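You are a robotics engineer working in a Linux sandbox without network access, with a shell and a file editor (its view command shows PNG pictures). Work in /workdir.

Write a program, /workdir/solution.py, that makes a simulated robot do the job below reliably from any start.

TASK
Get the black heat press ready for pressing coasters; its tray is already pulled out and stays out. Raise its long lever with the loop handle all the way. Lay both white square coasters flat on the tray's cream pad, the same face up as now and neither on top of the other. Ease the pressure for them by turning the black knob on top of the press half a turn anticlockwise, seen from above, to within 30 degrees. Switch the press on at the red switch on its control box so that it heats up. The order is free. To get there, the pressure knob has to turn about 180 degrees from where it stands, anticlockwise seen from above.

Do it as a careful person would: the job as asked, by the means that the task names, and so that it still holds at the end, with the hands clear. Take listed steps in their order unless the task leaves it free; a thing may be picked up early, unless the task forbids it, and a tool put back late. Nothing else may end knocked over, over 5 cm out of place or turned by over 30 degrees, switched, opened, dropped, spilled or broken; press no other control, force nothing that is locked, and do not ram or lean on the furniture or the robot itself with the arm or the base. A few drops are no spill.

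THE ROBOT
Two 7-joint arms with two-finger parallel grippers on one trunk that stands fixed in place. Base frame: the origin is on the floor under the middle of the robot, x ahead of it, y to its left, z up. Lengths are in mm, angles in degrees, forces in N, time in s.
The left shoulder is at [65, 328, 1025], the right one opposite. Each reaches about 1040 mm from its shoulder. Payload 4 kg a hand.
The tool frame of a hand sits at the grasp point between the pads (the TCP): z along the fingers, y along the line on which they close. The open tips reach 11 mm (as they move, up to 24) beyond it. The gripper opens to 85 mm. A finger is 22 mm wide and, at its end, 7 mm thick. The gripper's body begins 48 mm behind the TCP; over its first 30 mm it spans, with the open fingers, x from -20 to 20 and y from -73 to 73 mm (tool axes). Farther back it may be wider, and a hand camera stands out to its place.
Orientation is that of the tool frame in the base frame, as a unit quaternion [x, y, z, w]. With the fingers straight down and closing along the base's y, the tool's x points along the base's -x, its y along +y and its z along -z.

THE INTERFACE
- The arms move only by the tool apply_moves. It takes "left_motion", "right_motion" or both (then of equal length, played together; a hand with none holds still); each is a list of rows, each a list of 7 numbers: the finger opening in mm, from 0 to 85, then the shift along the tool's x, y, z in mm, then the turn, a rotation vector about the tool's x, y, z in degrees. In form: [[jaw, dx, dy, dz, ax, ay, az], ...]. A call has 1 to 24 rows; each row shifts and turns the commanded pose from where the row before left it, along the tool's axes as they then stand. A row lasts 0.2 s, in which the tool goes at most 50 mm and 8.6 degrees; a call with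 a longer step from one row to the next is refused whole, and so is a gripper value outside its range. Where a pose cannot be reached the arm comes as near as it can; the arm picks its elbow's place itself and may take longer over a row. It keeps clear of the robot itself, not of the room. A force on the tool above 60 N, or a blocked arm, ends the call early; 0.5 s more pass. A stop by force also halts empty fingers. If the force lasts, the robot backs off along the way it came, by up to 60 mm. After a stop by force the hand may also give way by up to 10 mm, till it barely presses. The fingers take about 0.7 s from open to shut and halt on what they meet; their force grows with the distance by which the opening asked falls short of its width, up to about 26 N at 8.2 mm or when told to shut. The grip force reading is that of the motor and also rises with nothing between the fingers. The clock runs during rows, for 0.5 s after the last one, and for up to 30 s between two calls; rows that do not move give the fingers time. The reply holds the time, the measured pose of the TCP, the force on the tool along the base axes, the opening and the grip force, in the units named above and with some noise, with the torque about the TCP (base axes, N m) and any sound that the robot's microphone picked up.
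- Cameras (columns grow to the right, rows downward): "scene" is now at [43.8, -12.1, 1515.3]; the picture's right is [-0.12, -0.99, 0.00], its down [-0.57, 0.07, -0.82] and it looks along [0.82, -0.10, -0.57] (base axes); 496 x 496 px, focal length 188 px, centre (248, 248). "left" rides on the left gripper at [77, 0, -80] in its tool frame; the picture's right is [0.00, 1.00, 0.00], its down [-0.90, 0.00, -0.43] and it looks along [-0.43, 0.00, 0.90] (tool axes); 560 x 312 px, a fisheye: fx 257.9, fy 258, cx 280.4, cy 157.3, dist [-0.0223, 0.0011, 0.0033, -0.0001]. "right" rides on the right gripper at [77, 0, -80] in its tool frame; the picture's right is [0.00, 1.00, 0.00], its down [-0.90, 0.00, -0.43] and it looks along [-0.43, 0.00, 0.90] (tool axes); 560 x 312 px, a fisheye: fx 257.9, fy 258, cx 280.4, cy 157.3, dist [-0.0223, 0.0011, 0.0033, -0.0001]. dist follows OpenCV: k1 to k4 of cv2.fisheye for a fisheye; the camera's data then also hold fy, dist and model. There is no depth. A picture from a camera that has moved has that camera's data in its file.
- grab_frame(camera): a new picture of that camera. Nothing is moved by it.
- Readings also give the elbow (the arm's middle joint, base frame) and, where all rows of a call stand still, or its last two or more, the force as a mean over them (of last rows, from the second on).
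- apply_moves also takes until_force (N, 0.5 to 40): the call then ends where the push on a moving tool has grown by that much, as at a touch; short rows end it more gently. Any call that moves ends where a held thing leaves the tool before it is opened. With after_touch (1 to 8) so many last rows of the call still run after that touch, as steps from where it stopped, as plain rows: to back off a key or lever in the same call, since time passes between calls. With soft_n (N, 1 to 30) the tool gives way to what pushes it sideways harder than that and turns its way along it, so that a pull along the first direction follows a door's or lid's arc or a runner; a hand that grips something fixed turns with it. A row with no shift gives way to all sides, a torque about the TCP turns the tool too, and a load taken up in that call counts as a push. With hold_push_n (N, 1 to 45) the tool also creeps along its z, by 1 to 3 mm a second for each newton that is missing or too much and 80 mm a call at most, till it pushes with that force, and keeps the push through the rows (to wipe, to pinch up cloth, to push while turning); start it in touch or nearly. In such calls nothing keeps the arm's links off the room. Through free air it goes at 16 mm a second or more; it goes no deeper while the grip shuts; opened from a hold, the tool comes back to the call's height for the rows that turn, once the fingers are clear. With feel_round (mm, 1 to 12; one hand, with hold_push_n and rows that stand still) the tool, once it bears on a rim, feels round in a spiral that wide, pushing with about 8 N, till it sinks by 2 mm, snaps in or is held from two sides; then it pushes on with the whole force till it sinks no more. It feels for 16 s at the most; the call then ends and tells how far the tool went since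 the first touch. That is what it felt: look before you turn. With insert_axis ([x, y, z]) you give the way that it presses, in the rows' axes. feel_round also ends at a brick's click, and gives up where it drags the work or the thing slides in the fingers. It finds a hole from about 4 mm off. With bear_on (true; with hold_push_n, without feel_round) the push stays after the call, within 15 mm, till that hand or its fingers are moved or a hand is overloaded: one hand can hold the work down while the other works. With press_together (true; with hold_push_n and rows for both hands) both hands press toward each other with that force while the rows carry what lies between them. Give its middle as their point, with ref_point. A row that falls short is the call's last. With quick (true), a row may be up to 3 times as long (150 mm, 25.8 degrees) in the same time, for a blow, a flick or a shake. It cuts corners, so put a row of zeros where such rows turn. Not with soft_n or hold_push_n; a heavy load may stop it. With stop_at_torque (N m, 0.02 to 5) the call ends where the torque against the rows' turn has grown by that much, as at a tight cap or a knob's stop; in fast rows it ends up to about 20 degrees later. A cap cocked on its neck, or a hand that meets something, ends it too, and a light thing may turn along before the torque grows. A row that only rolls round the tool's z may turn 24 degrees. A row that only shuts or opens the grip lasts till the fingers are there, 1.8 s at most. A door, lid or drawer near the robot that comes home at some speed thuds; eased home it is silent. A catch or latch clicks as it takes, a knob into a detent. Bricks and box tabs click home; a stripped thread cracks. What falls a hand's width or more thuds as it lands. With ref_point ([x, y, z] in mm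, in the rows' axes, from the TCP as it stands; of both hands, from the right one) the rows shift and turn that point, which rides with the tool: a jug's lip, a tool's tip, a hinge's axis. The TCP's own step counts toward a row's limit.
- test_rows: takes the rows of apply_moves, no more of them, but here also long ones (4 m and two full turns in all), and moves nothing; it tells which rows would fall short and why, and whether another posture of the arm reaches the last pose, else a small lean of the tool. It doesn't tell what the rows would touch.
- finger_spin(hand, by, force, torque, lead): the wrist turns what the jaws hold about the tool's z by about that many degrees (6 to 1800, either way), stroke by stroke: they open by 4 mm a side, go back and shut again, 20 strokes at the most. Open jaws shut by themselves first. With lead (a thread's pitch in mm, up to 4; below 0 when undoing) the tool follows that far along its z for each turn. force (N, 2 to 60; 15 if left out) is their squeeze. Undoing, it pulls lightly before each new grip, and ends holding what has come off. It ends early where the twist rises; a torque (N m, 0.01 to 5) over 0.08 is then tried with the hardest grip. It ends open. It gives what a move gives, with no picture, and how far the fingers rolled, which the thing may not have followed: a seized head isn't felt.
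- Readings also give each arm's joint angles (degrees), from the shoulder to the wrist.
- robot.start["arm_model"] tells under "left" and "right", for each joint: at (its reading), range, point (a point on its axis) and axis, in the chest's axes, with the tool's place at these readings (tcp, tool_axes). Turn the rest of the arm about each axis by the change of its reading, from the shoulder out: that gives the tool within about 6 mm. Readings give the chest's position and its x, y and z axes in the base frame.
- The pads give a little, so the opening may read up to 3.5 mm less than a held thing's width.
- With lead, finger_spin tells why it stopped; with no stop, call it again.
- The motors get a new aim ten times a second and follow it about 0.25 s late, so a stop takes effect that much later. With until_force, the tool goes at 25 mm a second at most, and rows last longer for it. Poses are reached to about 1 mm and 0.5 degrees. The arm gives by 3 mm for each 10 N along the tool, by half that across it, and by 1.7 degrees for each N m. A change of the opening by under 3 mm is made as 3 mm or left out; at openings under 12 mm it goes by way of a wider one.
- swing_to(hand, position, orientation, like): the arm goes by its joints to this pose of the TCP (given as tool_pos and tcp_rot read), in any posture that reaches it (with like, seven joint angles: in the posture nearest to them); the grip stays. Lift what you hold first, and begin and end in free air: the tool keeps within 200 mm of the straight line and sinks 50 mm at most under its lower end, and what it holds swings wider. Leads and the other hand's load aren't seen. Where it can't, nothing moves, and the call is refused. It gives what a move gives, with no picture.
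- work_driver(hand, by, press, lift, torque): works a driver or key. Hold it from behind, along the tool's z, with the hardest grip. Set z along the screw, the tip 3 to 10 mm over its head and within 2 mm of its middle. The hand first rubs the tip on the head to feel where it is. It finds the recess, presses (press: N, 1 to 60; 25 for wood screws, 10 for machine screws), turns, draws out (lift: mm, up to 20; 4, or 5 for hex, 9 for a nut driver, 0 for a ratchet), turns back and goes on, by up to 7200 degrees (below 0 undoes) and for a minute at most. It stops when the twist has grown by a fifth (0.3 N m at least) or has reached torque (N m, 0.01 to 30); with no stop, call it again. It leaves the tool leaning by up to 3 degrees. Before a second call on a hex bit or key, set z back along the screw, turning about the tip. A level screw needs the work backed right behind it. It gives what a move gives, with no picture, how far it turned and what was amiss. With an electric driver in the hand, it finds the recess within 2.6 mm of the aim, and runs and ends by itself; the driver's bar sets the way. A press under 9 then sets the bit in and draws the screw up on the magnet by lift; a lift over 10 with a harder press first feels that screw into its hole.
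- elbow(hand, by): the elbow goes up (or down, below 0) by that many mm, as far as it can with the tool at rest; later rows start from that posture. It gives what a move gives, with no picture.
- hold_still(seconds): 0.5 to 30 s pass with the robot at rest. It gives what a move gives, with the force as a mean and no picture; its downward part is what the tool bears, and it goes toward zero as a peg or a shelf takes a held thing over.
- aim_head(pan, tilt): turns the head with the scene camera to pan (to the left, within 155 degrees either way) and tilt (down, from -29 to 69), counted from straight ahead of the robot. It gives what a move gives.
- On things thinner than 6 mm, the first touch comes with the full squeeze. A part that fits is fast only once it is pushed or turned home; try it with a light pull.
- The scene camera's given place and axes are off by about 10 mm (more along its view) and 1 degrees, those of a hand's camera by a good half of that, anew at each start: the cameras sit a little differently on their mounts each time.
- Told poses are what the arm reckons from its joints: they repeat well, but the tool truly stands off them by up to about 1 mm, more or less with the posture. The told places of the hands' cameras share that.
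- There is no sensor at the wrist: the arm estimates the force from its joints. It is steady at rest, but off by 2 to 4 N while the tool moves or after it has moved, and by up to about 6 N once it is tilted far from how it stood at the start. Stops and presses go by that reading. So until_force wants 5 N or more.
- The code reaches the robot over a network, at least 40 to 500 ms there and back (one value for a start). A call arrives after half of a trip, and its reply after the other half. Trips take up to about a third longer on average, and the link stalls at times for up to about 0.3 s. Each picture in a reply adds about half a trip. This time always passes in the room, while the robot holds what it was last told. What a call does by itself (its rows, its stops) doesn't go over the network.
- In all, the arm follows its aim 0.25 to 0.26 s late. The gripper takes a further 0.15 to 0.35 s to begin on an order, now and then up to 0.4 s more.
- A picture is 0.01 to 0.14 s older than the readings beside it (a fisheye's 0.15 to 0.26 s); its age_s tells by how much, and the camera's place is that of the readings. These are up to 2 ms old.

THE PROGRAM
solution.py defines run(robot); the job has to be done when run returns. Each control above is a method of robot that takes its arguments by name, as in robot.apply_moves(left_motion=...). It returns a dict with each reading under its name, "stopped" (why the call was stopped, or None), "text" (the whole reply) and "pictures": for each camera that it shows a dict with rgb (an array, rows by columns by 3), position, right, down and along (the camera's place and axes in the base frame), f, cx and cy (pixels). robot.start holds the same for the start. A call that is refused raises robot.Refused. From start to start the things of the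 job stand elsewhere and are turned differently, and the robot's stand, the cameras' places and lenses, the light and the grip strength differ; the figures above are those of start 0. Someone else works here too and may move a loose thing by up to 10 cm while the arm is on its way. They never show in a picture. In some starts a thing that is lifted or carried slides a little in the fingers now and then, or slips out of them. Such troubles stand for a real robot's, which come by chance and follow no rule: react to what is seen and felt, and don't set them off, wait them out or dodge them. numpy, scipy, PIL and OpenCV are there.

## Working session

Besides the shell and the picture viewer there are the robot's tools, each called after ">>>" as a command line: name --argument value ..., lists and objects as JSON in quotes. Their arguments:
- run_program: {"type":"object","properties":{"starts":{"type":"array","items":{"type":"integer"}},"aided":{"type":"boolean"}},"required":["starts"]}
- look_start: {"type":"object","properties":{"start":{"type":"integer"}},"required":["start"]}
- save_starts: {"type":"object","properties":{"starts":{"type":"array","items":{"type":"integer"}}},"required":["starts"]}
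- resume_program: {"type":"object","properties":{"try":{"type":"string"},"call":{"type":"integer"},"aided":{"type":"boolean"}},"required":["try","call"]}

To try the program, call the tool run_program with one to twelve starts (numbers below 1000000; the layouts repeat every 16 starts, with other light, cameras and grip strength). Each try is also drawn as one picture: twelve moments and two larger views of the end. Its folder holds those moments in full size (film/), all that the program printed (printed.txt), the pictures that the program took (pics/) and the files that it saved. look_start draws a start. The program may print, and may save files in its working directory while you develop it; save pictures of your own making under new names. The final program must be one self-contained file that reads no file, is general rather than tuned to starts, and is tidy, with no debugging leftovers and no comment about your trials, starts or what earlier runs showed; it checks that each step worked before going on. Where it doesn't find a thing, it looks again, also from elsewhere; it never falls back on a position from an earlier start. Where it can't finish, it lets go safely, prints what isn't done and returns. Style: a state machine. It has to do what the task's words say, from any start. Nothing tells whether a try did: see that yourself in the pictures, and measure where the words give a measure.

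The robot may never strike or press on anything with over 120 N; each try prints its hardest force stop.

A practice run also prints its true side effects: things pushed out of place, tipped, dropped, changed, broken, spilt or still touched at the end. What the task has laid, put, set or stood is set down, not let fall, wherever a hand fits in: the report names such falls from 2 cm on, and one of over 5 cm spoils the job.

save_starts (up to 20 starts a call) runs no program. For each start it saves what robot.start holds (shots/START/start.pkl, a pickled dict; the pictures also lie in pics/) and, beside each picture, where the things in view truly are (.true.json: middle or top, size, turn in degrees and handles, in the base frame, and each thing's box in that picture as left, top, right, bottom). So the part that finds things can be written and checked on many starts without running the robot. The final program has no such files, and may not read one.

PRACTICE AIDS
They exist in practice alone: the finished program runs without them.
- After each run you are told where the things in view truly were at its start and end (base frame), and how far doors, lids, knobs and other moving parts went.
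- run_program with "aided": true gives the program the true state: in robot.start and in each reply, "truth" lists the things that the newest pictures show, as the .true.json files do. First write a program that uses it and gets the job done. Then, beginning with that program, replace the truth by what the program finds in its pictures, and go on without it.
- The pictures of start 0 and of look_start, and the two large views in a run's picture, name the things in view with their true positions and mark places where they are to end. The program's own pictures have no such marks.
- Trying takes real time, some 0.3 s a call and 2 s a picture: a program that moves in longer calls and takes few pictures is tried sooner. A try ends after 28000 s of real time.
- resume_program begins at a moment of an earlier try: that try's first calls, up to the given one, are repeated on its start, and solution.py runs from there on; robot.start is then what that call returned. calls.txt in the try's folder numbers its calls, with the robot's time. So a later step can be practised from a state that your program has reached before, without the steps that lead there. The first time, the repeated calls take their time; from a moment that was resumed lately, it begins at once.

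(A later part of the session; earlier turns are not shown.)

```bash
cd /workdir; ls; ls dev dev/src runs | head -150; wc -l dev/src/*.py; cat dev/dev.sh dev/mk.sh dev/hooks.py
```

```text
__pycache__
b.sh
dev
pics
runs
shots
solution.py
start0
dev:
L.sh
a.png
b.png
c.png
c1.py
cal
col.py
dev.sh
e1.py
e2.py
e3.py
e4.py
e5.py
e6.py
ev.py
geo.py
hooks.py
kin.py
lib.py
m.png
mk.sh
mont.py
sheet.py
sol.py
src
sw.py
t.py
truth.py
util.py
z.png

dev/src:
10_head.py
20_dims.py
30_geometry.py
40_pad.py
50_controls.py
60_coasters.py
70_hand.py
75_pinch.py
80_job.py

runs:
002_start1
003_start0
004_start0
005_start0
006_start0
007_start0
008_start0
009_start0
010_start0
011_start0
014_start2
015_start16
015_start17
015_start19
015_start20
015_start21
015_start22
015_start23
015_start24
015_start25
015_start26
015_start27
015_start28
016_start16
017_start16
018_start16
019_start100
019_start101
019_start102
019_start103
019_start104
019_start105
019_start106
019_start107
019_start108
019_start109
019_start110
019_start111
020_start100
021_start100
021_start103
021_start106
   25 dev/src/10_head.py
   37 dev/src/20_dims.py
  136 dev/src/30_geometry.py
   99 dev/src/40_pad.py
   56 dev/src/50_controls.py
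   85 dev/src/60_coasters.py
  115 dev/src/70_hand.py
   48 dev/src/75_pinch.py
  457 dev/src/80_job.py
 1058 total
#!/bin/bash
cd /workdir/dev; ./mk.sh; cat sol.py hooks.py $1 > ../solution.py; python3 -m py_compile ../solution.py
#!/bin/bash
cd /workdir/dev; cat src/*.py > sol.py

# ---- dev hooks
np.set_printoptions(precision=1,suppress=True,linewidth=220)
DEBUG=1
_N=[0]
def log(*a):
    with open('log.txt','a') as f: print(*a,file=f)
class _Spy:
    def __init__(s,r): s._r=r; s.start=r.start; s.Refused=r.Refused; s.job=None
    def __getattr__(s,n):
        f=getattr(s._r,n)
        def g(**k):
            import sys
            fr=sys._getframe(1); who=[]
            while fr:
                if fr.f_code.co_name in dir(Job) and not fr.f_code.co_name.startswith('_'): who.append('%s:%d'%(fr.f_code.co_name,fr.f_lineno))
                fr=fr.f_back
            l=f(**k); _N[0]+=1; F=_H[0].frame
            if n=='grab_frame': log(_N[0],who[:1],'PIC',k); return l
            R=F.axes.T@Rotation.from_quat(l['right_tcp_rot']).as_matrix()
            extra=[x[:170] for x in l['text'].split('\n') if not x.startswith(('left_','right_','chest','head ','time_s','pictures','stops so far')) and 'joints allow' not in x]
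            log(_N[0],who[:1],n[:5],len(k.get('right_motion',[])),'t',l['time_s'],F.from_base(l['right_tool_pos']),'yp',round(heading(R[:,2])),round(np.degrees(np.arcsin(np.clip(-R[2,2],-1,1)))),'F',np.array(l['right_wrist_force'])@F.axes,'T',round(float(np.linalg.norm(l['right_torque'])),2),'g',l['right_finger_gap'],'q',[round(x) for x in l['right_joint angles']],*extra)
            return l
        return g
_H=[None]; _init=Hand.__init__
def _i(s,r): _init(s,r); _H[0]=s
Hand.__init__=_i
def _wrap(name):
    f=globals()[name]
    def g(*a,**k):
        r=f(*a,**k); log('   ',name,'->',r); return r
    globals()[name]=g
for _n in('find_pad','measure_pad','lever_angle','find_knob','find_switch','display_is_lit','find_table_edge'): _wrap(_n)
_rec=Job.recover
def _r(s,t): log('TROUBLE',s.task,t); print('TROUBLE at call',_N[0],s.task.name,str(t)[:200]); return _rec(s,t)
Job.recover=_r
_st=Job.look_again
def _s(s):
    r=_st(s)
    if r is None or np.linalg.norm(r.middle-s.coaster.middle)>6: print('moved? call',_N[0],s.coaster.middle[:2],r and r.middle[:2]); log('NOT THERE')
    return r
Job.look_again=_s
_run=run
def run(robot): _run(_Spy(robot))
```

```bash
cd /workdir; cat dev/src/10_head.py dev/src/20_dims.py dev/src/30_geometry.py dev/src/40_pad.py
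```

```text
"""Gets a swing-away heat press ready for pressing coasters, with the right arm.

The cream pad is found from afar and then measured from several sides with the hand camera,
whose mounting error is solved for in the same fit. That fixes the press frame:

    origin  on the pad's top, in the middle of its free part
    U       along the tray, into the press (also the axis of the lever)
    V       to the left, along the lowered lever
    Z       up

The press's dimensions say where to look for each part; the part is then found in a picture
before it is touched, and the outcome is checked in a picture afterwards.
Lengths are in mm, angles in degrees, forces in N.
"""
from dataclasses import dataclass
from enum import Enum, auto
from itertools import islice

import cv2
import numpy as np
from scipy import ndimage, optimize, signal
from scipy.spatial.transform import Rotation

U, V, Z = np.eye(3)

# The press, in the press frame.
PAD_WIDTH = 294.0
PAD_FRONT = -127.5                          # U of the pad's free end
PAD_REAR = 185.0                            # U at which the platen begins to hide the pad
TABLE = -92.0                               # Z of the top that the press stands on
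LEVER_PIVOT = np.array([375.0, 0.0, 288.0])
LEVER_SLOPE = 5.3                           # of the lowered lever
LEVER_TRAVEL = 75.0
LOOP_HALF_WIDTH = 50.0                      # from the lever to either bar of the loop
LOOP_RADIUS = 206.0                         # from the pivot to the middle of those bars
KNOB_TOP = np.array([375.0, -218.0, 346.0])
LABEL_RADIUS = 17.5
SWITCH = np.array([193.0, -213.0, 124.0])
DISPLAY = np.array([263.0, -161.0, 190.0])
DISPLAY_UP = np.array([0.0, -0.6, 0.8])

# What stands round the coasters: boxes, each given by its lowest and its highest corner.
OBSTACLES = np.array([((-135, -152, -28), (255, 152, 0)),       # the tray
                      ((185, -152, 45), (565, 152, 95)),        # the raised platen
                      ((155, -270, -800), (900, 380, TABLE)),   # the cabinet under the press
                      ((310, 220, -72), (900, 900, -50)),       # the white top beside it
                      ((312, 258, -50), (900, 900, 15)),        # the rack of rolls on that
                      ((270, 258, 15), (900, 900, 260))])

# The coasters.
SIDE = 95.0
THICKNESS = 5.0
CORNER_RADIUS = 10.0

# The hand.
OPEN = 85.0
MOUNT_SPREAD = np.array([5, 5, 5, 0.6, 0.6, 0.6])   # expected error of the camera's told place
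HAND_BALLS = np.array([                     # that cover the shut hand: x, y, z (tool axes), radius
    (0, 0, 0, 12), (0, 0, -70, 25), (0, 0, -110, 39), (0, 0, -150, 39), (0, 0, -190, 39), (0, 0, -250, 44),
    (0, 18, -20, 13), (0, -18, -20, 13), (0, 40, -40, 13), (0, -40, -40, 13), (0, 50, -57, 14), (0, -50, -57, 14),
    (83, 0, -92, 22), (-42, 0, -97, 20), (66, 30, -160, 18), (66, -30, -160, 18)], float)


class Trouble(Exception):
    """A step did not work out."""


# ---------------------------------------------------------------------------- geometry

def unit(vector):
    return np.asarray(vector, float) / np.linalg.norm(vector)


def turn(axis, angle):
    """Rotation matrix for a turn about an axis."""
    return Rotation.from_rotvec(unit(axis) * np.radians(angle)).as_matrix()


def wrap(angle, period=360.0):
    return (angle + period / 2) % period - period / 2


def heading(vector):
    return float(np.degrees(np.arctan2(vector[1], vector[0])))


def grid(centre, first, second, half_first, half_second, step):
    """Evenly spaced points on a rectangle, indexed along its first and second direction."""
    a, b = (np.arange(-half, half + step / 2, step) for half in (half_first, half_second))
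    return np.asarray(centre, float) + a[:, None, None] * first + b[None, :, None] * second


def angle_between(axes, other):
    return np.degrees(Rotation.from_matrix(axes.T @ other).magnitude())


def tool(yaw, pitch, roll):
    """Tool axes: fingers along U, turned left by yaw and dipped by pitch.

    The camera is underneath at roll 0, on the left at roll 90 and on top at roll 180.
    """
    return turn(Z, yaw) @ turn(V, pitch) @ turn(U, roll) @ np.column_stack([-Z, V, U])


@dataclass
class Frame:
    """An upright frame, given by its origin and yaw in the robot's base frame."""
    origin: np.ndarray
    yaw: float

    def __post_init__(self):
        self.axes = turn(Z, self.yaw)

    def to_base(self, points):
        return self.origin + np.asarray(points, float) @ self.axes.T

    def from_base(self, points):
        return (np.asarray(points, float) - self.origin) @ self.axes


BASE = Frame(np.zeros(3), 0.0)


class View:
    """A picture with its camera placed in a frame; mount corrects the told place of the camera."""

    def __init__(self, picture, frame, mount=np.zeros(6), fingers_shut=False):
        self.picture = picture
        self.fingers_shut = fingers_shut
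        self.rgb = picture["rgb"]
        self.focal = np.array([picture["f"], picture.get("fy", picture["f"])])
        self.centre = np.array([picture["cx"], picture["cy"]])
        self.dist = picture.get("dist")
        told = frame.axes.T @ np.column_stack([picture[axis] for axis in ("right", "down", "along")])
        self.eye = frame.from_base(picture["position"]) + told @ mount[:3]
        self.axes = told @ Rotation.from_rotvec(np.radians(mount[3:])).as_matrix()

    def _stretch(self, angle):
        return 1 + sum(k * angle ** (2 * i + 2) for i, k in enumerate(self.dist))

    def pixels(self, points):
        local = (np.asarray(points, float) - self.eye) @ self.axes
        if self.dist is None:
            return self.centre + self.focal * local[..., :2] / np.maximum(local[..., 2:], 1e-3)
        off_axis = np.linalg.norm(local[..., :2], axis=-1, keepdims=True) + 1e-9
        angle = np.arctan2(off_axis, local[..., 2:])
        return self.centre + self.focal * local[..., :2] / off_axis * angle * self._stretch(angle)

    def rays(self, pixels):
        flat = (np.asarray(pixels, float) - self.centre) / self.focal
        radius = np.linalg.norm(flat, axis=-1, keepdims=True) + 1e-9
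        if self.dist is None:
            angle = np.arctan(radius)
        else:
            angle = radius
            for _ in range(6):
                angle = radius / self._stretch(angle)
        return np.concatenate([flat / radius * np.sin(angle), np.cos(angle)], -1) @ self.axes.T

    def on_plane(self, pixels, level, normal=Z):
        """The points of a plane that these pixels show."""
        rays = self.rays(pixels)
        return self.eye + rays * ((level - self.eye @ normal) / (rays @ normal))[..., None]

    def shows(self, points, margin=3):
        """Whether a hand camera has these points in its picture, clear of the fingers."""
        pixels = self.pixels(points)
        height, width = self.rgb.shape[:2]
        inside = ((pixels >= margin) & (pixels < np.array([width, height]) - 1 - margin)).all(-1)
        inside &= np.linalg.norm(pixels - self.centre, axis=-1) < width / 2 - 2 * margin
        local = (np.asarray(points, float) - self.eye) @ self.axes
        aside, down, ahead = np.abs(local[..., 0]), local[..., 1], local[..., 2]
        if self.fingers_shut:
            return inside & ((down < 0.11 * ahead) | ((aside > 0.15 * ahead) & (down < 0.36 * ahead)))
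        return inside & ((down < 0.14 * ahead) | (aside < 0.24 * ahead))

    def hides(self, points):
        """Whether an obstacle stands between the camera and these points."""
        sight = np.asarray(points, float) - self.eye + 1e-9
        hidden = np.zeros(sight.shape[:-1], bool)
        for low, high in OBSTACLES:
            first, second = (low - self.eye) / sight, (high - self.eye) / sight
            enters, leaves = np.minimum(first, second).max(-1), np.maximum(first, second).min(-1)
            hidden |= np.maximum(enters, 0) < np.minimum(leaves, 1)
        return hidden

    def sample(self, image, points):
        """Values of an image (the picture or a map made from it) at points in space."""
        pixels = self.pixels(points)
        where = [pixels[..., 1], pixels[..., 0]]
        planes = [ndimage.map_coordinates(plane.astype(np.float32), where, order=1, mode="nearest")
                  for plane in np.moveaxis(np.atleast_3d(image), -1, 0)]
        return np.stack(planes, -1) if image.ndim == 3 else planes[0]

    def logs(self, blur):
        """Logarithms of red, green and blue: light and colour cast only add to them."""
        return np.moveaxis(np.log(cv2.GaussianBlur(self.rgb.astype(np.float32), (0, 0), blur) + 8), -1, 0)


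# ---------------------------------------------------------------------------- finding the pad

def find_pad(picture):
    """Rough press frame from one picture: a level cream rectangle with the dark platen at one end."""
    view = View(picture, BASE)
    red, green, blue = view.logs(1.2)
    lit = green > np.percentile(green, 90) - 0.8
    cream = np.where(lit, 2 * green - red - blue, -1.0)
    best_fill, best = 0.88, None
    for level in np.median(cream[lit]) + np.arange(-0.04, 0.13, 0.015):
        mask = cv2.morphologyEx((cream > level).astype(np.uint8), cv2.MORPH_OPEN, np.ones((5, 5)))
        for outline in cv2.findContours(mask, cv2.RETR_EXTERNAL, cv2.CHAIN_APPROX_NONE)[0]:
            if cv2.contourArea(outline) < 800:
                continue
            fill, frame = pad_from_outline(view, outline[:, 0], red)
            if fill > best_fill:
                best_fill, best = fill, frame
    return best


def pad_from_outline(view, outline, redness):
    """How well an outline fills a rectangle of the pad's shape, and the frame that follows from it."""
    rays = view.rays(outline)
    if rays[:, 2].max() > -0.2:
        return 0.0, None
    flat = (rays[:, :2] / -rays[:, 2:] * 1000).astype(np.float32)
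    box = cv2.minAreaRect(flat)
    corners = np.column_stack([cv2.boxPoints(box), np.full(4, -1000.0)]) / 1000
    middle = corners.mean(0)
    ends = [(corners[i], corners[i - 1]) for i in range(4)]
    spread = np.linspace(1.1, 1.7, 7)[:, None, None]
    beyond = [middle + spread * (np.linspace(a, b, 12)[3:-3] - middle) for a, b in ends]
    a, b = ends[int(np.argmin([np.median(view.sample(redness, view.eye + side)) for side in beyond]))]
    scale = PAD_WIDTH / np.linalg.norm(a - b)
    inward = (a + b) / 2 - middle
    length = 2 * scale * np.linalg.norm(inward)
    origin = view.eye + scale * (middle - inward) - PAD_FRONT * unit(inward)
    if not (0.9 < length / (PAD_REAR - PAD_FRONT) < 1.2 and 550 < origin[2] < 1050):
        return 0.0, None
    return cv2.contourArea(flat) / (box[1][0] * box[1][1]), Frame(origin, heading(inward))


def platen_is_behind_pad(view):
    """Whether the dark platen lies where the frame has it, which tells the pad's ends apart."""
    red = view.logs(1.0)[0]
    pad, platen = (np.median(view.sample(red, grid(centre, U, V, 20, 110, 5)))
                   for centre in ((0, 0, 0), (PAD_REAR + 50, 0, 85)))
    return pad - platen > 0.9


def pad_edge_pixels(view, reach):
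    """Pixels on the pad's three free edges, each with its edge's outward direction and offset."""
    red, green, blue = view.logs(0.8)
    padness = green + 1.5 * (2 * green - red - blue)
    half = PAD_WIDTH / 2
    found = []
    for outward, level, along, first, last in ((-U, -PAD_FRONT, V, -half, half),
                                               (V, half, U, PAD_FRONT, PAD_REAR),
                                               (-V, half, U, PAD_FRONT, PAD_REAR)):
        for place in np.linspace(first + 15 + reach / 2, last - 15 - reach / 2, 16):
            spot = outward * level + along * place
            pixel_size = 1 / np.linalg.norm(view.pixels(spot + outward) - view.pixels(spot))
            line = spot + np.arange(-reach - 3 * pixel_size, reach + 3 * pixel_size, pixel_size / 4)[:, None] * outward
            line = line[view.shows(line)]
            if len(line) < 24:
                continue
            strip = line + np.linspace(-6, 6, 7)[:, None, None] * along
            profile = view.sample(padness, strip).mean(0)
            fall = profile[:-12] - profile[12:]
            peaks = signal.find_peaks(fall, height=0.12, prominence=0.05)[0]
            if len(peaks):
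                around = slice(peaks[0], peaks[0] + 13)
                weight = np.abs(np.gradient(view.sample(view.rgb, strip[:, around]).mean(0), axis=0)).sum(1) ** 2
                found.append([*view.pixels(weight @ line[around] / weight.sum()), *outward, level, pixel_size])
    return np.array(found).reshape(-1, 7)


def measure_pad(pictures, frame, mount, reaches):
    """Press frame and camera mount that best explain the pad's edges in hand-camera pictures."""
    def misfit(guess):
        trial, parts = Frame(guess[:3], guess[3]), [0.3 * guess[4:] / MOUNT_SPREAD]
        for picture, edge in zip(pictures, edges):
            points = View(picture, trial, guess[4:]).on_plane(edge[:, :2], 0.0)
            parts.append(((points * edge[:, 2:5]).sum(1) - edge[:, 5]) / edge[:, 6])
        return np.concatenate(parts)

    for reach in reaches:
        edges = [pad_edge_pixels(View(picture, frame, mount), reach) for picture in pictures]
        guess = np.r_[frame.origin, frame.yaw, mount]
        for loss, scale in (("soft_l1", 2.0), ("cauchy", 0.6)):
            fit = optimize.least_squares(misfit, guess, loss=loss, f_scale=scale, x_scale="jac")
            guess = fit.x
        frame, mount = Frame(guess[:3], guess[3]), guess[4:]
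    fitting = np.vstack(edges)[np.abs(fit.fun[6:]) < 1.5, 2:5]
    if min((fitting @ outward > 0).sum() for outward in (-U, V, -V)) < 4 * len(pictures):
        raise Trouble("The pad's edges are not where the pad was expected.")
    return frame, mount
```

```bash
cd /workdir; cat dev/src/50_controls.py dev/src/60_coasters.py dev/src/70_hand.py dev/src/75_pinch.py
```

```text
# ---------------------------------------------------------------------------- reading the controls

def lever_point(angle, along_axis, radius):
    """A point in the plane of the loop, with the lever raised by an angle."""
    return LEVER_PIVOT + along_axis * U + radius * turn(U, angle + LEVER_SLOPE) @ V


def lever_angle(view):
    """How far the lever is raised, from its black loop against the wall; None if it is not seen."""
    brightness = view.logs(0.8)[1]
    angles, contrasts = np.arange(-6.0, LEVER_TRAVEL + 8, 0.25), []
    for angle in angles:
        bars = np.array([[lever_point(angle, side * LOOP_HALF_WIDTH, LOOP_RADIUS + extra)
                          for extra in (-20, 0, 20)] for side in (-1, 1)])
        across = turn(U, angle + LEVER_SLOPE) @ Z
        samples = view.sample(brightness, bars + np.arange(-24, 25, 8)[:, None, None, None] * across).mean(-1)
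        wall = min(samples[:2].max(), samples[5:].max())
        contrasts.append((wall - samples[2:5].mean(0)).min() if view.shows(bars).all() else 0.0)
    contrasts = np.array(contrasts)
    return float(angles[contrasts > 0.9 * contrasts.max()].mean()) if contrasts.max() > 0.5 else None


def find_knob(view):
    """Middle of the knob's white label and the heading of the red arrow on it; None if not seen."""
    points = grid(KNOB_TOP, U, V, 60, 60, 0.5)
    red, green, _ = (view.sample(plane, points) for plane in view.logs(0.6))
    radius = np.linalg.norm(grid((0, 0, 0), U, V, 26, 26, 0.5), axis=-1)
    label = np.abs(radius - LABEL_RADIUS + 2.5) < 2.5
    rim = np.abs(radius - LABEL_RADIUS - 2.5) < 2.5
    contrast = cv2.filter2D(red, -1, (label / label.sum() - rim / rim.sum()).astype(np.float32))
    middle = points[np.unravel_index(contrast.argmax(), contrast.shape)]
    on_label = np.linalg.norm(points - middle, axis=-1) < LABEL_RADIUS - 1.5
    redness = (red - green)[on_label]
    redness -= np.median(redness)
    if contrast.max() < 0.4 or redness.max() < 0.2:
        return None
    weight = np.maximum(redness - redness.max() / 2, 0)
    return middle, heading(weight @ (points[on_label] - middle))


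def find_switch(view):
    """Middle of the red rocker; None if it is not seen."""
    points = grid(SWITCH, V, Z, 35, 35, 0.5)
    red, green, _ = view.logs(0.8)
    blobs, _ = ndimage.label(view.sample(red - green, points) > 0.7)
    areas = np.bincount(blobs.ravel())[1:] * 0.5 ** 2
    if len(areas) == 0 or not 250 < areas.max() < 1000:
        return None
    return points[blobs == areas.argmax() + 1].mean(0)


def display_is_lit(view):
    """Whether the control box shows its red digits."""
    red, green, _ = np.moveaxis(view.sample(view.rgb, grid(DISPLAY, U, DISPLAY_UP, 46, 13, 1.0)), -1, 0)
    return bool((red - green > 40).sum() > 80)

# ---------------------------------------------------------------------------- finding the coasters

@dataclass
class Coaster:
    middle: np.ndarray      # of its top
    yaw: float

    def half_span(self, yaw=0.0):
        """How far it reaches from its middle in the direction of that yaw, or across it."""
        angle = np.radians(self.yaw - yaw)
        return (SIDE / 2 - CORNER_RADIUS) * (abs(np.cos(angle)) + abs(np.sin(angle))) + CORNER_RADIUS

    def overlaps(self, other):
        return all(np.abs((b.middle - a.middle) @ turn(Z, a.yaw)).max() < SIDE / 2 + b.half_span(a.yaw) - 2
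                   for a, b in ((self, other), (other, self)))

    def covers(self, spot, margin):
        return np.abs((spot - self.middle) @ turn(Z, self.yaw)).max() < SIDE / 2 - margin

    def lies_within(self, half_u, half_v):
        return bool((np.abs(self.middle[:2]) + self.half_span() <= (half_u, half_v)).all())


def find_coasters(view, centre, half_u, half_v, least_match=1.6):
    """White squares whose middles lie within a level rectangle round centre, the clearest first.

    Each side that shows clearly adds about 0.8 to a square's match.
    """
    step, border = 1.5, 67.5
    points = grid(centre, U, V, half_u + border, half_v + border, step)
    red, _, blue = np.moveaxis(view.sample(view.rgb, points), -1, 0)
    seen = view.shows(points) & ~view.hides(points)
    white = 2 * blue - red
    slope = np.stack(np.gradient(ndimage.gaussian_filter(white, 1.3)), -1)
    slope *= (seen / (ndimage.maximum_filter(np.linalg.norm(slope, axis=-1), 5) + 2.0))[..., None]
    offsets = grid((0, 0, 0), U, V, border, border, step)
    yaws, matches = np.arange(-45.0, 45.0, 1.5), []
    for yaw in yaws:
        match = np.zeros(white.shape, np.float32)
        for quarter in range(4):
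            inward, along, _ = turn(Z, yaw + 90 * quarter).T
            side = np.maximum(1 - np.abs(offsets @ inward + SIDE / 2) / step, 0)
            side *= np.abs(offsets @ along) < SIDE / 2 - CORNER_RADIUS
            rise = np.maximum(slope @ inward[:2] - np.abs(slope @ along[:2]), 0).astype(np.float32)
            match += cv2.filter2D(rise, -1, (side / side.sum()).astype(np.float32))
        matches.append(match)
    best = np.max(matches, 0) * (np.abs(points - centre)[..., :2] <= (half_u, half_v)).all(-1)
    best_yaw, found = yaws[np.argmax(matches, 0)], []
    while best.max() > least_match:
        at = np.unravel_index(best.argmax(), best.shape)
        off_middle = np.abs((points - points[at]) @ turn(Z, best_yaw[at])).max(-1)
        face = white[seen & (off_middle < SIDE / 2 - 5)]
        is_white = len(face) > 0 and np.percentile(face, 30) > 0.2 * np.percentile(white[seen], 98)
        if DEBUG: log('   cand',points[at][:2],best_yaw[at],round(float(best.max()),2),is_white)
        if is_white:
            found.append(Coaster(points[at], float(best_yaw[at])))
        best[off_middle < (SIDE - 20 if is_white else 15)] = 0
    return found


def find_coasters_on_pad(view):
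    """The squares on the pad that are whiter than its cream."""
    red, _, blue = view.logs(1.0)

    def tint(centre, half):
        return np.median(view.sample(blue - red, grid(centre, U, V, half, half, 5)))

    found = find_coasters(view, np.array([25, 0, THICKNESS]), 150, 145)
    if DEBUG: log('   tint',[round(float(tint(c.middle, 35)-tint((0,0,0),120)),2) for c in found])
    return [coaster for coaster in found if tint(coaster.middle, 35) > tint((0, 0, 0), 120) + 0.07]


def find_table_edge(view):
    """U of the front edge of the brown top beside the press; None if it is not seen."""
    points = grid((PAD_REAR - 15, PAD_WIDTH / 2 + 100, TABLE), U, V, 60, 85, 0.5)
    red, _, blue = view.logs(0.8)
    brown = view.sample(red - blue, points)
    rise = np.clip(brown[10:] - brown[:-10] - 0.1, 0.0, 0.6).mean(1)
    peaks, shape = signal.find_peaks(rise, height=0.07, prominence=0.06, width=0)
    if DEBUG: log('   edge',points[5:-5, 0, 0][peaks],rise[peaks].round(2).tolist())
    if len(peaks) == 0:
        return None
    return float(points[5, 0, 0] + 0.5 * (shape["left_ips"][0] + shape["right_ips"][0]) / 2)
DEBUG=0

# ---------------------------------------------------------------------------- the hand

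def finger_reach(jaw):
    """How far the fingertips reach beyond the TCP at this opening."""
    return float(np.interp(jaw, [0, 20, 40, 60, 85], [24.5, 24.0, 22.0, 18.5, 11.0]))


def tip_offset(axes, direction):
    """From the TCP to the spot of the shut fingertips that leads in a direction."""
    lead = direction @ axes
    return axes @ np.array([np.clip(40 * lead[0], -11, 11), np.clip(40 * lead[1], -7, 7), finger_reach(0)])


def clearance(positions, axes):
    """Distance from the shut hand to the nearest obstacle, for each of these TCP positions."""
    balls = (positions[..., None, :] + HAND_BALLS[:, :3] @ axes.T)[..., None, :]
    outside = np.maximum(np.maximum(OBSTACLES[:, 0] - balls, balls - OBSTACLES[:, 1]), 0)
    return (np.linalg.norm(outside, axis=-1) - HAND_BALLS[:, 3:]).min((-1, -2))


class Hand:
    """The right hand, moved and read in the press frame."""

    def __init__(self, robot):
        self.robot = robot
        self.reply = robot.start
        self.frame = BASE
        self.mount = np.zeros(6)
        self.jaw = OPEN

    @property
    def position(self):
        return self.frame.from_base(self.reply["right_tool_pos"])

    @property
    def axes(self):
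        return self.frame.axes.T @ Rotation.from_quat(self.reply["right_tcp_rot"]).as_matrix()

    @property
    def gap(self):
        return self.reply["right_finger_gap"]

    @property
    def holds_coaster(self):
        return self.jaw == 0 and THICKNESS / 2 < self.gap < 2 * THICKNESS

    def rows(self, poses, step, degrees=8.0):
        """Rows that lead through the poses in straight lines."""
        position, axes, rows = self.position, self.axes, []
        for goal, goal_axes in poses:
            shift = np.asarray(goal, float) - position
            twist = Rotation.from_matrix(axes.T @ goal_axes).as_rotvec()
            count = int(max(np.linalg.norm(shift) / step, np.degrees(np.linalg.norm(twist)) / degrees)) + 1
            for _ in range(count):
                rows.append([self.jaw, *(shift @ axes / count).tolist(), *np.degrees(twist / count).tolist()])
                axes = axes @ Rotation.from_rotvec(twist / count).as_matrix()
            position = position + shift
        return rows

    def still(self, count):
        return [[self.jaw, 0, 0, 0, 0, 0, 0]] * count

    def play(self, rows, **options):
        """Plays rows; tells whether they were stopped early."""
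        for first in range(0, len(rows), 24):
            self.reply = self.robot.apply_moves(right_motion=rows[first:first + 24], **options)
            if self.reply["stopped"]:
                return True
        return False

    def follow(self, poses, step=40.0, jaw=None):
        """Moves through the poses, expecting nothing in the way."""
        self.jaw = self.jaw if jaw is None else jaw
        if self.play(self.rows(poses, step) + self.still(1)):
            raise Trouble("The hand was stopped on its way: " + self.reply["stopped"])

    def go(self, position, axes=None, step=40.0, jaw=None):
        """Moves through free air, and makes sure that the hand got there."""
        axes = self.axes if axes is None else axes
        for _ in range(3):
            self.follow([(position, axes)], step, jaw)
            miss = np.linalg.norm(self.position - position)
            if miss < 1.8 and angle_between(self.axes, axes) < 1.0:
                return
        if miss > 6.0:
            raise Trouble("A pose is out of reach.")

    def feel(self, poses, step, force, then=()):
        """Moves slowly through the poses till the push has grown by force; tells whether it did."""
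        if then:
            return self.play(self.rows(poses, step) + list(then), until_force=force, after_touch=len(then))
        return self.play(self.rows(poses, step), until_force=force)

    def swing(self, position, axes, posture):
        """Goes by the joints to a pose, in the posture nearest to the given one."""
        self._swing(self.frame.to_base(position), Rotation.from_matrix(self.frame.axes @ axes).as_quat(), posture)

    def swing_home(self):
        self._swing(*(self.robot.start["right_" + name] for name in ("tool_pos", "tcp_rot", "joint angles")))

    def _swing(self, *aims):
        position, orientation, like = (np.asarray(aim, float).tolist() for aim in aims)
        self.reply = self.robot.swing_to(hand="right", position=position, orientation=orientation, like=like)
        if self.reply["stopped"]:
            raise Trouble("The arm was stopped on its way: " + self.reply["stopped"])

    def grip(self, jaw):
        self.jaw = jaw
        self.play(self.still(1))

    def look(self):
        picture = self.robot.grab_frame(camera="right")["pictures"]["right"]
        return View(picture, self.frame, self.mount, fingers_shut=self.gap < 10)


class Pinch:
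    """Hand poses for taking a coaster by its overhanging faces and for laying it down again.

    The coaster tips about its far edge. The fingers come in from the front left, one above it
    and one below, and are dipped by `tilt`; the coaster's own slope may be less than that.
    """
    HEADING = -20.0         # of the fingers; it keeps the wrist clear of the shoulder
    OVERLAP = 27.0          # how far they reach onto the coaster

    def __init__(self, coaster, table_edge):
        forward = turn(Z, self.HEADING) @ U
        tips = coaster.middle - forward * (coaster.middle[0] - table_edge + 8) / forward[0]
        self.half_span = coaster.half_span()
        self.far_edge = coaster.middle + self.half_span * U - THICKNESS * Z
        self.to_near_edge = (tips - self.OVERLAP * forward - self.far_edge) * (1, 1, 0)

    def pose(self, far_edge, tilt, slope=None, jaw=THICKNESS, swivel=0.0):
        """The pose in which the lower finger bears the coaster's near edge."""
        tilted = turn(Z, swivel) @ turn(V, tilt)
        axes = tilted @ tool(self.HEADING, 0, 90)
        near_edge = far_edge + turn(Z, swivel) @ turn(V, tilt if slope is None else slope) @ self.to_near_edge
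        return near_edge + axes[:, 2] * (self.OVERLAP - finger_reach(jaw)) + tilted[:, 2] * jaw / 2, axes


class Touch:
    """The best way to set the shut fingertips on a coaster's top in order to draw it along.

    A steep hand and a spot near the middle are preferred; under the tray or the platen the hand
    has to lie flatter and take the coaster by its rim.
    """
    ATTITUDES = [tool(-15, 62, 90), tool(-25, 48, 100), tool(-10, 38, 120), tool(-40, 32, 180), tool(-58, 30, 180)]

    def __init__(self, coaster, goal):
        sides = turn(Z, coaster.yaw).T
        spots = grid(coaster.middle, sides[0], sides[1], 36, 36, 6).reshape(-1, 3)
        along_drag = np.linspace(0, 1, 5)[:, None] * (goal - coaster.middle)
        best = -np.inf
        for rank, axes in enumerate(self.ATTITUDES):
            way_in = [12 * Z - 70 * axes[:, 2] + 50 * (Z - U), 12 * Z - 70 * axes[:, 2], 12 * Z]
            path = np.vstack([np.linspace(*way_in[:2], 4), np.linspace(*way_in[1:], 6), along_drag])
            contacts = spots - tip_offset(axes, -Z)
            room = clearance(contacts[:, None] + path, axes).min(1)
            score = np.minimum(room, 7) - 0.04 * np.linalg.norm(spots - coaster.middle, axis=1) - 0.7 * rank
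            at = score.argmax()
            if score[at] > best:
                best, self.room = score[at], room[at]
                self.axes, self.spot, self.contact, self.way_in = axes, spots[at], contacts[at], way_in
```

```bash
cd /workdir; cat -n dev/src/80_job.py | sed -n 1,250p
```

```text
     1	
     2	
     3	# ---------------------------------------------------------------------------- the job
     4	
     5	# Places for the hand: position, axes and, where the arm swings there, its posture.
     6	OVER_PAD = ((30, 45, 300), tool(0, 80, 90), (-28, 40, -75, 80, 40, 86, 95))
     7	ROUND_PAD = [((-20, 0, 130), tool(0, 90, 10)), ((-20, -15, 110), tool(0, 90, 90)),
     8	             ((-60, -30, 220), tool(0, 85, 180)), ((-45, 0, 95), tool(0, 60, 180)),
     9	             ((50, 0, 190), tool(0, 45, 180))]
    10	BESIDE_TRAY = ((130, 200, 220), tool(-5, 60, 90), (-22, 40, -88, 102, 60, 56, 48))
    11	OVER_TABLE = [((165, 245, 85), tool(-5, 90, 90)), ((150, 240, 10), tool(-5, 80, 90)),
    12	              ((170, 250, -25), tool(-30, 50, 90)), ((185, 250, -45), tool(-45, 40, 150))]
    13	BEFORE_DISPLAY = ((80, -80, 218), tool(-35, 30, 110), (-49, 48, -82, 119, 125, 44, -25))
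    14	BEFORE_SWITCH = ((100, -200, 140), tool(-12, 15, 90))
    15	BEFORE_KNOB = ((190, -90, 430), tool(-35, 25, 170), (-35, 40, -85, 86, 92, 46, -52))
    16	LEVER_POSTURES = np.array([(-15, 80, -98, 126, 163, 63, 0), (-29, 80, -128, 97, 118, 50, -25)])
    17	HEAD_AIMS = [(-25, 45), (0, 50), (-55, 45), (30, 45)]
    18	
    19	KNOB_GOAL = 180.0
    20	KNOB_YAWS = (-56.0, -15.0)      # between which the hand is clear of the lever and the control box
    21	PAD_SPOTS = [np.array([40, -68, THICKNESS]), np.array([40, 66, THICKNESS])]
    22	PAD_ROOM = (125.0, 142.0)       # half the size of the part of the pad where coasters belong
    23	TRIES = 4
    24	
    25	
    26	class Task(Enum):
    27	    PRESS = "find the heat press"
    28	    LEVER = "raise the lever all the way"
    29	    KNOB = "turn the pressure knob half a turn"
    30	    COASTERS = "lay both coasters on the pad"
    31	    SWITCH = "switch the press on"
    32	
    33	
    34	class State(Enum):
    35	    FIND_PRESS = auto()
    36	    MEASURE_PRESS = auto()
    37	    RAISE_LEVER = auto()
    38	    TURN_KNOB = auto()
    39	    CHECK_PAD = auto()
    40	    TIDY_PAD = auto()
    41	    FIND_COASTER = auto()
    42	    SLIDE_COASTER = auto()
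    43	    PICK_COASTER = auto()
    44	    LAY_COASTER = auto()
    45	    SWITCH_ON = auto()
    46	    REVIEW = auto()
    47	    DONE = auto()
    48	
    49	
    50	FIRST_STATE = {Task.PRESS: State.FIND_PRESS, Task.LEVER: State.RAISE_LEVER, Task.KNOB: State.TURN_KNOB,
    51	               Task.COASTERS: State.CHECK_PAD, Task.SWITCH: State.SWITCH_ON}
    52	
    53	
    54	class Job:
    55	    """Each state is the method of its name, which returns the next state or raises Trouble."""
    56	
    57	    def __init__(self, robot):
    58	        self.robot = robot
    59	        self.hand = Hand(robot)
    60	        self.task = Task.PRESS
    61	        self.done = set()
    62	        self.troubles = {task: [] for task in Task}
    63	        self.reviewed = False
    64	        self.lever = 0.0
    65	        self.arrow = None
    66	        self.knob_turned = 0.0
    67	        self.table_edge = None
    68	        self.coaster = None         # the one that is being worked on
    69	        self.spot = None            # its place on the pad
    70	        self.pinch = None           # set while the hand holds it
    71	        self.approaches = 0
    72	
    73	    # ------------------------------------------------------------------------ the order of things
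    74	
    75	    def finish_task(self):
    76	        self.done.add(self.task)
    77	        return self.next_task()
    78	
    79	    def next_task(self):
    80	        for task in Task:
    81	            if task not in self.done and len(self.troubles[task]) < TRIES:
    82	                self.task = task
    83	                return FIRST_STATE[task]
    84	            if Task.PRESS not in self.done:
    85	                return State.DONE
    86	        return State.DONE if self.reviewed else State.REVIEW
    87	
    88	    def review(self):
    89	        """Has the lever and the pad looked at once more, now that the arm has worked round them."""
    90	        self.reviewed = True
    91	        self.done -= {Task.LEVER, Task.COASTERS}
    92	        return self.next_task()
    93	
    94	    def recover(self, trouble):
    95	        """Gets the hand clear, then starts the task anew or, after too many tries, the next one."""
    96	        self.troubles[self.task].append(str(trouble))
    97	        if self.pinch and self.hand.holds_coaster and len(self.troubles[self.task]) < TRIES:
    98	            return State.LAY_COASTER
    99	        try:
   100	            self.let_go()
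   101	            self.withdraw()
   102	        except (Trouble, self.robot.Refused) as stuck:
   103	            print("The hand could not be drawn clear:", stuck)
   104	            return State.DONE
   105	        return self.next_task()
   106	
   107	    def let_go(self):
   108	        hand = self.hand
   109	        if self.pinch and hand.holds_coaster:
   110	            hand.feel([(hand.position - 150 * Z, hand.axes)], step=3, force=6)
   111	            hand.grip(30)
   112	        elif hand.gap > hand.jaw + 10:
   113	            hand.grip(OPEN)
   114	        self.pinch = None
   115	
   116	    def withdraw(self):
   117	        hand = self.hand
   118	        hand.play(hand.rows([(hand.position - 50 * hand.axes[:, 2], hand.axes)], step=10))
   119	        u, v, z = hand.position
   120	        if self.task is Task.PRESS:
   121	            hand.follow([((u, v, max(z, 250)), hand.axes)], jaw=OPEN)
   122	            hand.swing_home()
   123	        elif z < 220:
   124	            hand.follow([((min(u, 130), v, 220), BESIDE_TRAY[1])], step=20)
   125	        else:
   126	            hand.follow([((min(u, 200), v, z), hand.axes)], step=20)
   127	
   128	    def report(self):
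   129	        for task in Task:
   130	            if task not in self.done:
   131	                print(f"Not done: {task.value}.", *self.troubles[task][-1:])
   132	        if len(self.done) == len(Task):
   133	            print("The press is ready.")
   134	
   135	    # ------------------------------------------------------------------------ the press
   136	
   137	    def pictures_of_room(self):
   138	        for camera in ("right", "scene"):
   139	            yield self.robot.grab_frame(camera=camera)["pictures"][camera]
   140	        for pan, tilt in HEAD_AIMS:
   141	            self.robot.aim_head(pan=pan, tilt=tilt)
   142	            yield self.robot.grab_frame(camera="scene")["pictures"]["scene"]
   143	
   144	    def find_press(self):
   145	        """Takes the first picture that shows the pad; each new try starts one picture further on."""
   146	        for picture in islice(self.pictures_of_room(), len(self.troubles[Task.PRESS]), None):
   147	            frame = find_pad(picture)
   148	            if frame is not None:
   149	                self.hand.frame = frame
   150	                return State.MEASURE_PRESS
   151	        raise Trouble("The pad is not in sight.")
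   152	
   153	    def measure_press(self):
   154	        hand = self.hand
   155	        hand.swing(*OVER_PAD)
   156	        pictures = [hand.look().picture]
   157	        hand.frame, _ = measure_pad(pictures, hand.frame, hand.mount, reaches=(70, 20))
   158	        if not platen_is_behind_pad(View(pictures[0], hand.frame)):
   159	            raise Trouble("The platen is not behind the pad.")
   160	        for pose in ROUND_PAD:
   161	            hand.go(*pose)
   162	            pictures.append(hand.look().picture)
   163	        hand.frame, hand.mount = measure_pad(pictures, hand.frame, hand.mount, reaches=(25, 8, 4))
   164	        return self.finish_task()
   165	
   166	    # ------------------------------------------------------------------------ the lever
   167	
   168	    @staticmethod
   169	    def lever_pose(angle, stand_off=0.0):
   170	        """The fingers above and below the loop's near bar, or that far in front of it."""
   171	        position = lever_point(angle, -LOOP_HALF_WIDTH - 3 - stand_off, LOOP_RADIUS)
   172	        return position, tool(0, 0, 90 + LEVER_SLOPE + angle)
   173	
   174	    def lever_arc(self, start, end, stand_off=0.0):
   175	        angles = np.linspace(start, end, int(abs(end - start) / 2.5) + 2)
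   176	        return [self.lever_pose(angle, stand_off) for angle in angles[1:]]
   177	
   178	    def lever_reached(self):
   179	        """The angle round the lever's pivot at which the hand is."""
   180	        return heading((self.hand.position - LEVER_PIVOT)[1:]) - LEVER_SLOPE
   181	
   182	    def sight_lever(self, guess):
   183	        """Moves round in front of the loop to where it is guessed to be, and measures its angle."""
   184	        self.hand.follow(self.lever_arc(self.lever_reached(), guess, 95), jaw=OPEN)
   185	        return lever_angle(self.hand.look())
   186	
   187	    def read_lever(self):
   188	        """Measures the lever's angle from straight ahead, looking first where it was last seen."""
   189	        for guess in (self.lever, *np.linspace(0, LEVER_TRAVEL, 4)):
   190	            angle = self.sight_lever(guess)
   191	            if angle is not None and abs(angle - guess) > 4:
   192	                angle = self.sight_lever(np.clip(angle, 0, LEVER_TRAVEL))
   193	            if angle is not None:
   194	                self.lever = angle
   195	                return
   196	        raise Trouble("The lever's loop is not in sight.")
   197	
   198	    def raise_lever(self):
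   199	        hand = self.hand
   200	        share = np.clip(self.lever / LEVER_TRAVEL, 0, 1)
   201	        hand.go(*BESIDE_TRAY[:2], jaw=OPEN)
   202	        hand.swing(*self.lever_pose(self.lever, 95), np.array([1 - share, share]) @ LEVER_POSTURES)
   203	        self.read_lever()
   204	        if self.lever < LEVER_TRAVEL - 2:
   205	            hand.go(*self.lever_pose(self.lever, 60), jaw=55)
   206	            hand.go(*self.lever_pose(self.lever), step=15)
   207	            hand.grip(28)
   208	            if self.lever < LEVER_TRAVEL - 8:
   209	                hand.follow(self.lever_arc(self.lever, LEVER_TRAVEL - 6))
   210	            self.ease_lever_home()
   211	            self.lever = min(self.lever_reached(), LEVER_TRAVEL)
   212	            hand.grip(55)
   213	            hand.go(*self.lever_pose(self.lever, 95), step=25)
   214	            self.read_lever()
   215	        if self.lever < LEVER_TRAVEL - 2:
   216	            raise Trouble(f"The lever stands at {self.lever:.0f} of {LEVER_TRAVEL:.0f} degrees.")
   217	        return self.finish_task()
   218	
   219	    def ease_lever_home(self):
   220	        """Creeps on along the arc till the lever is held by its stop."""
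   221	        rows = self.hand.rows(self.lever_arc(self.lever_reached(), LEVER_TRAVEL + 10), step=0.8)
   222	        for first in range(0, len(rows), 8):
   223	            before = self.lever_reached()
   224	            if self.hand.play(rows[first:first + 8], until_force=25):
   225	                return
   226	            if before > LEVER_TRAVEL - 1 and self.lever_reached() - before < 0.7:
   227	                return
   228	
   229	    # ------------------------------------------------------------------------ the knob
   230	
   231	    @staticmethod
   232	    def knob_pose(top, yaw, stand_off=0.0):
   233	        """The fingers on either side of the knob, or drawn back and up from it."""
   234	        axes = tool(yaw, 22, 180)
   235	        return top - 8 * Z + stand_off * (0.3 * Z - axes[:, 2]), axes
   236	
   237	    def read_knob(self):
   238	        """Follows the arrow on the knob's label; returns the label's middle, or None if not seen."""
   239	        seen = find_knob(self.hand.look())
   240	        if seen is None:
   241	            return None
   242	        top, arrow = seen
   243	        self.knob_turned += 0.0 if self.arrow is None else wrap(arrow - self.arrow)
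   244	        self.arrow = arrow
   245	        return top
   246	
   247	    def turn_knob(self):
   248	        hand = self.hand
   249	        hand.swing(*BEFORE_KNOB)
   250	        for yaw, stand_off in ((-45, 70), (-30, 50), (-55, 100)):
```

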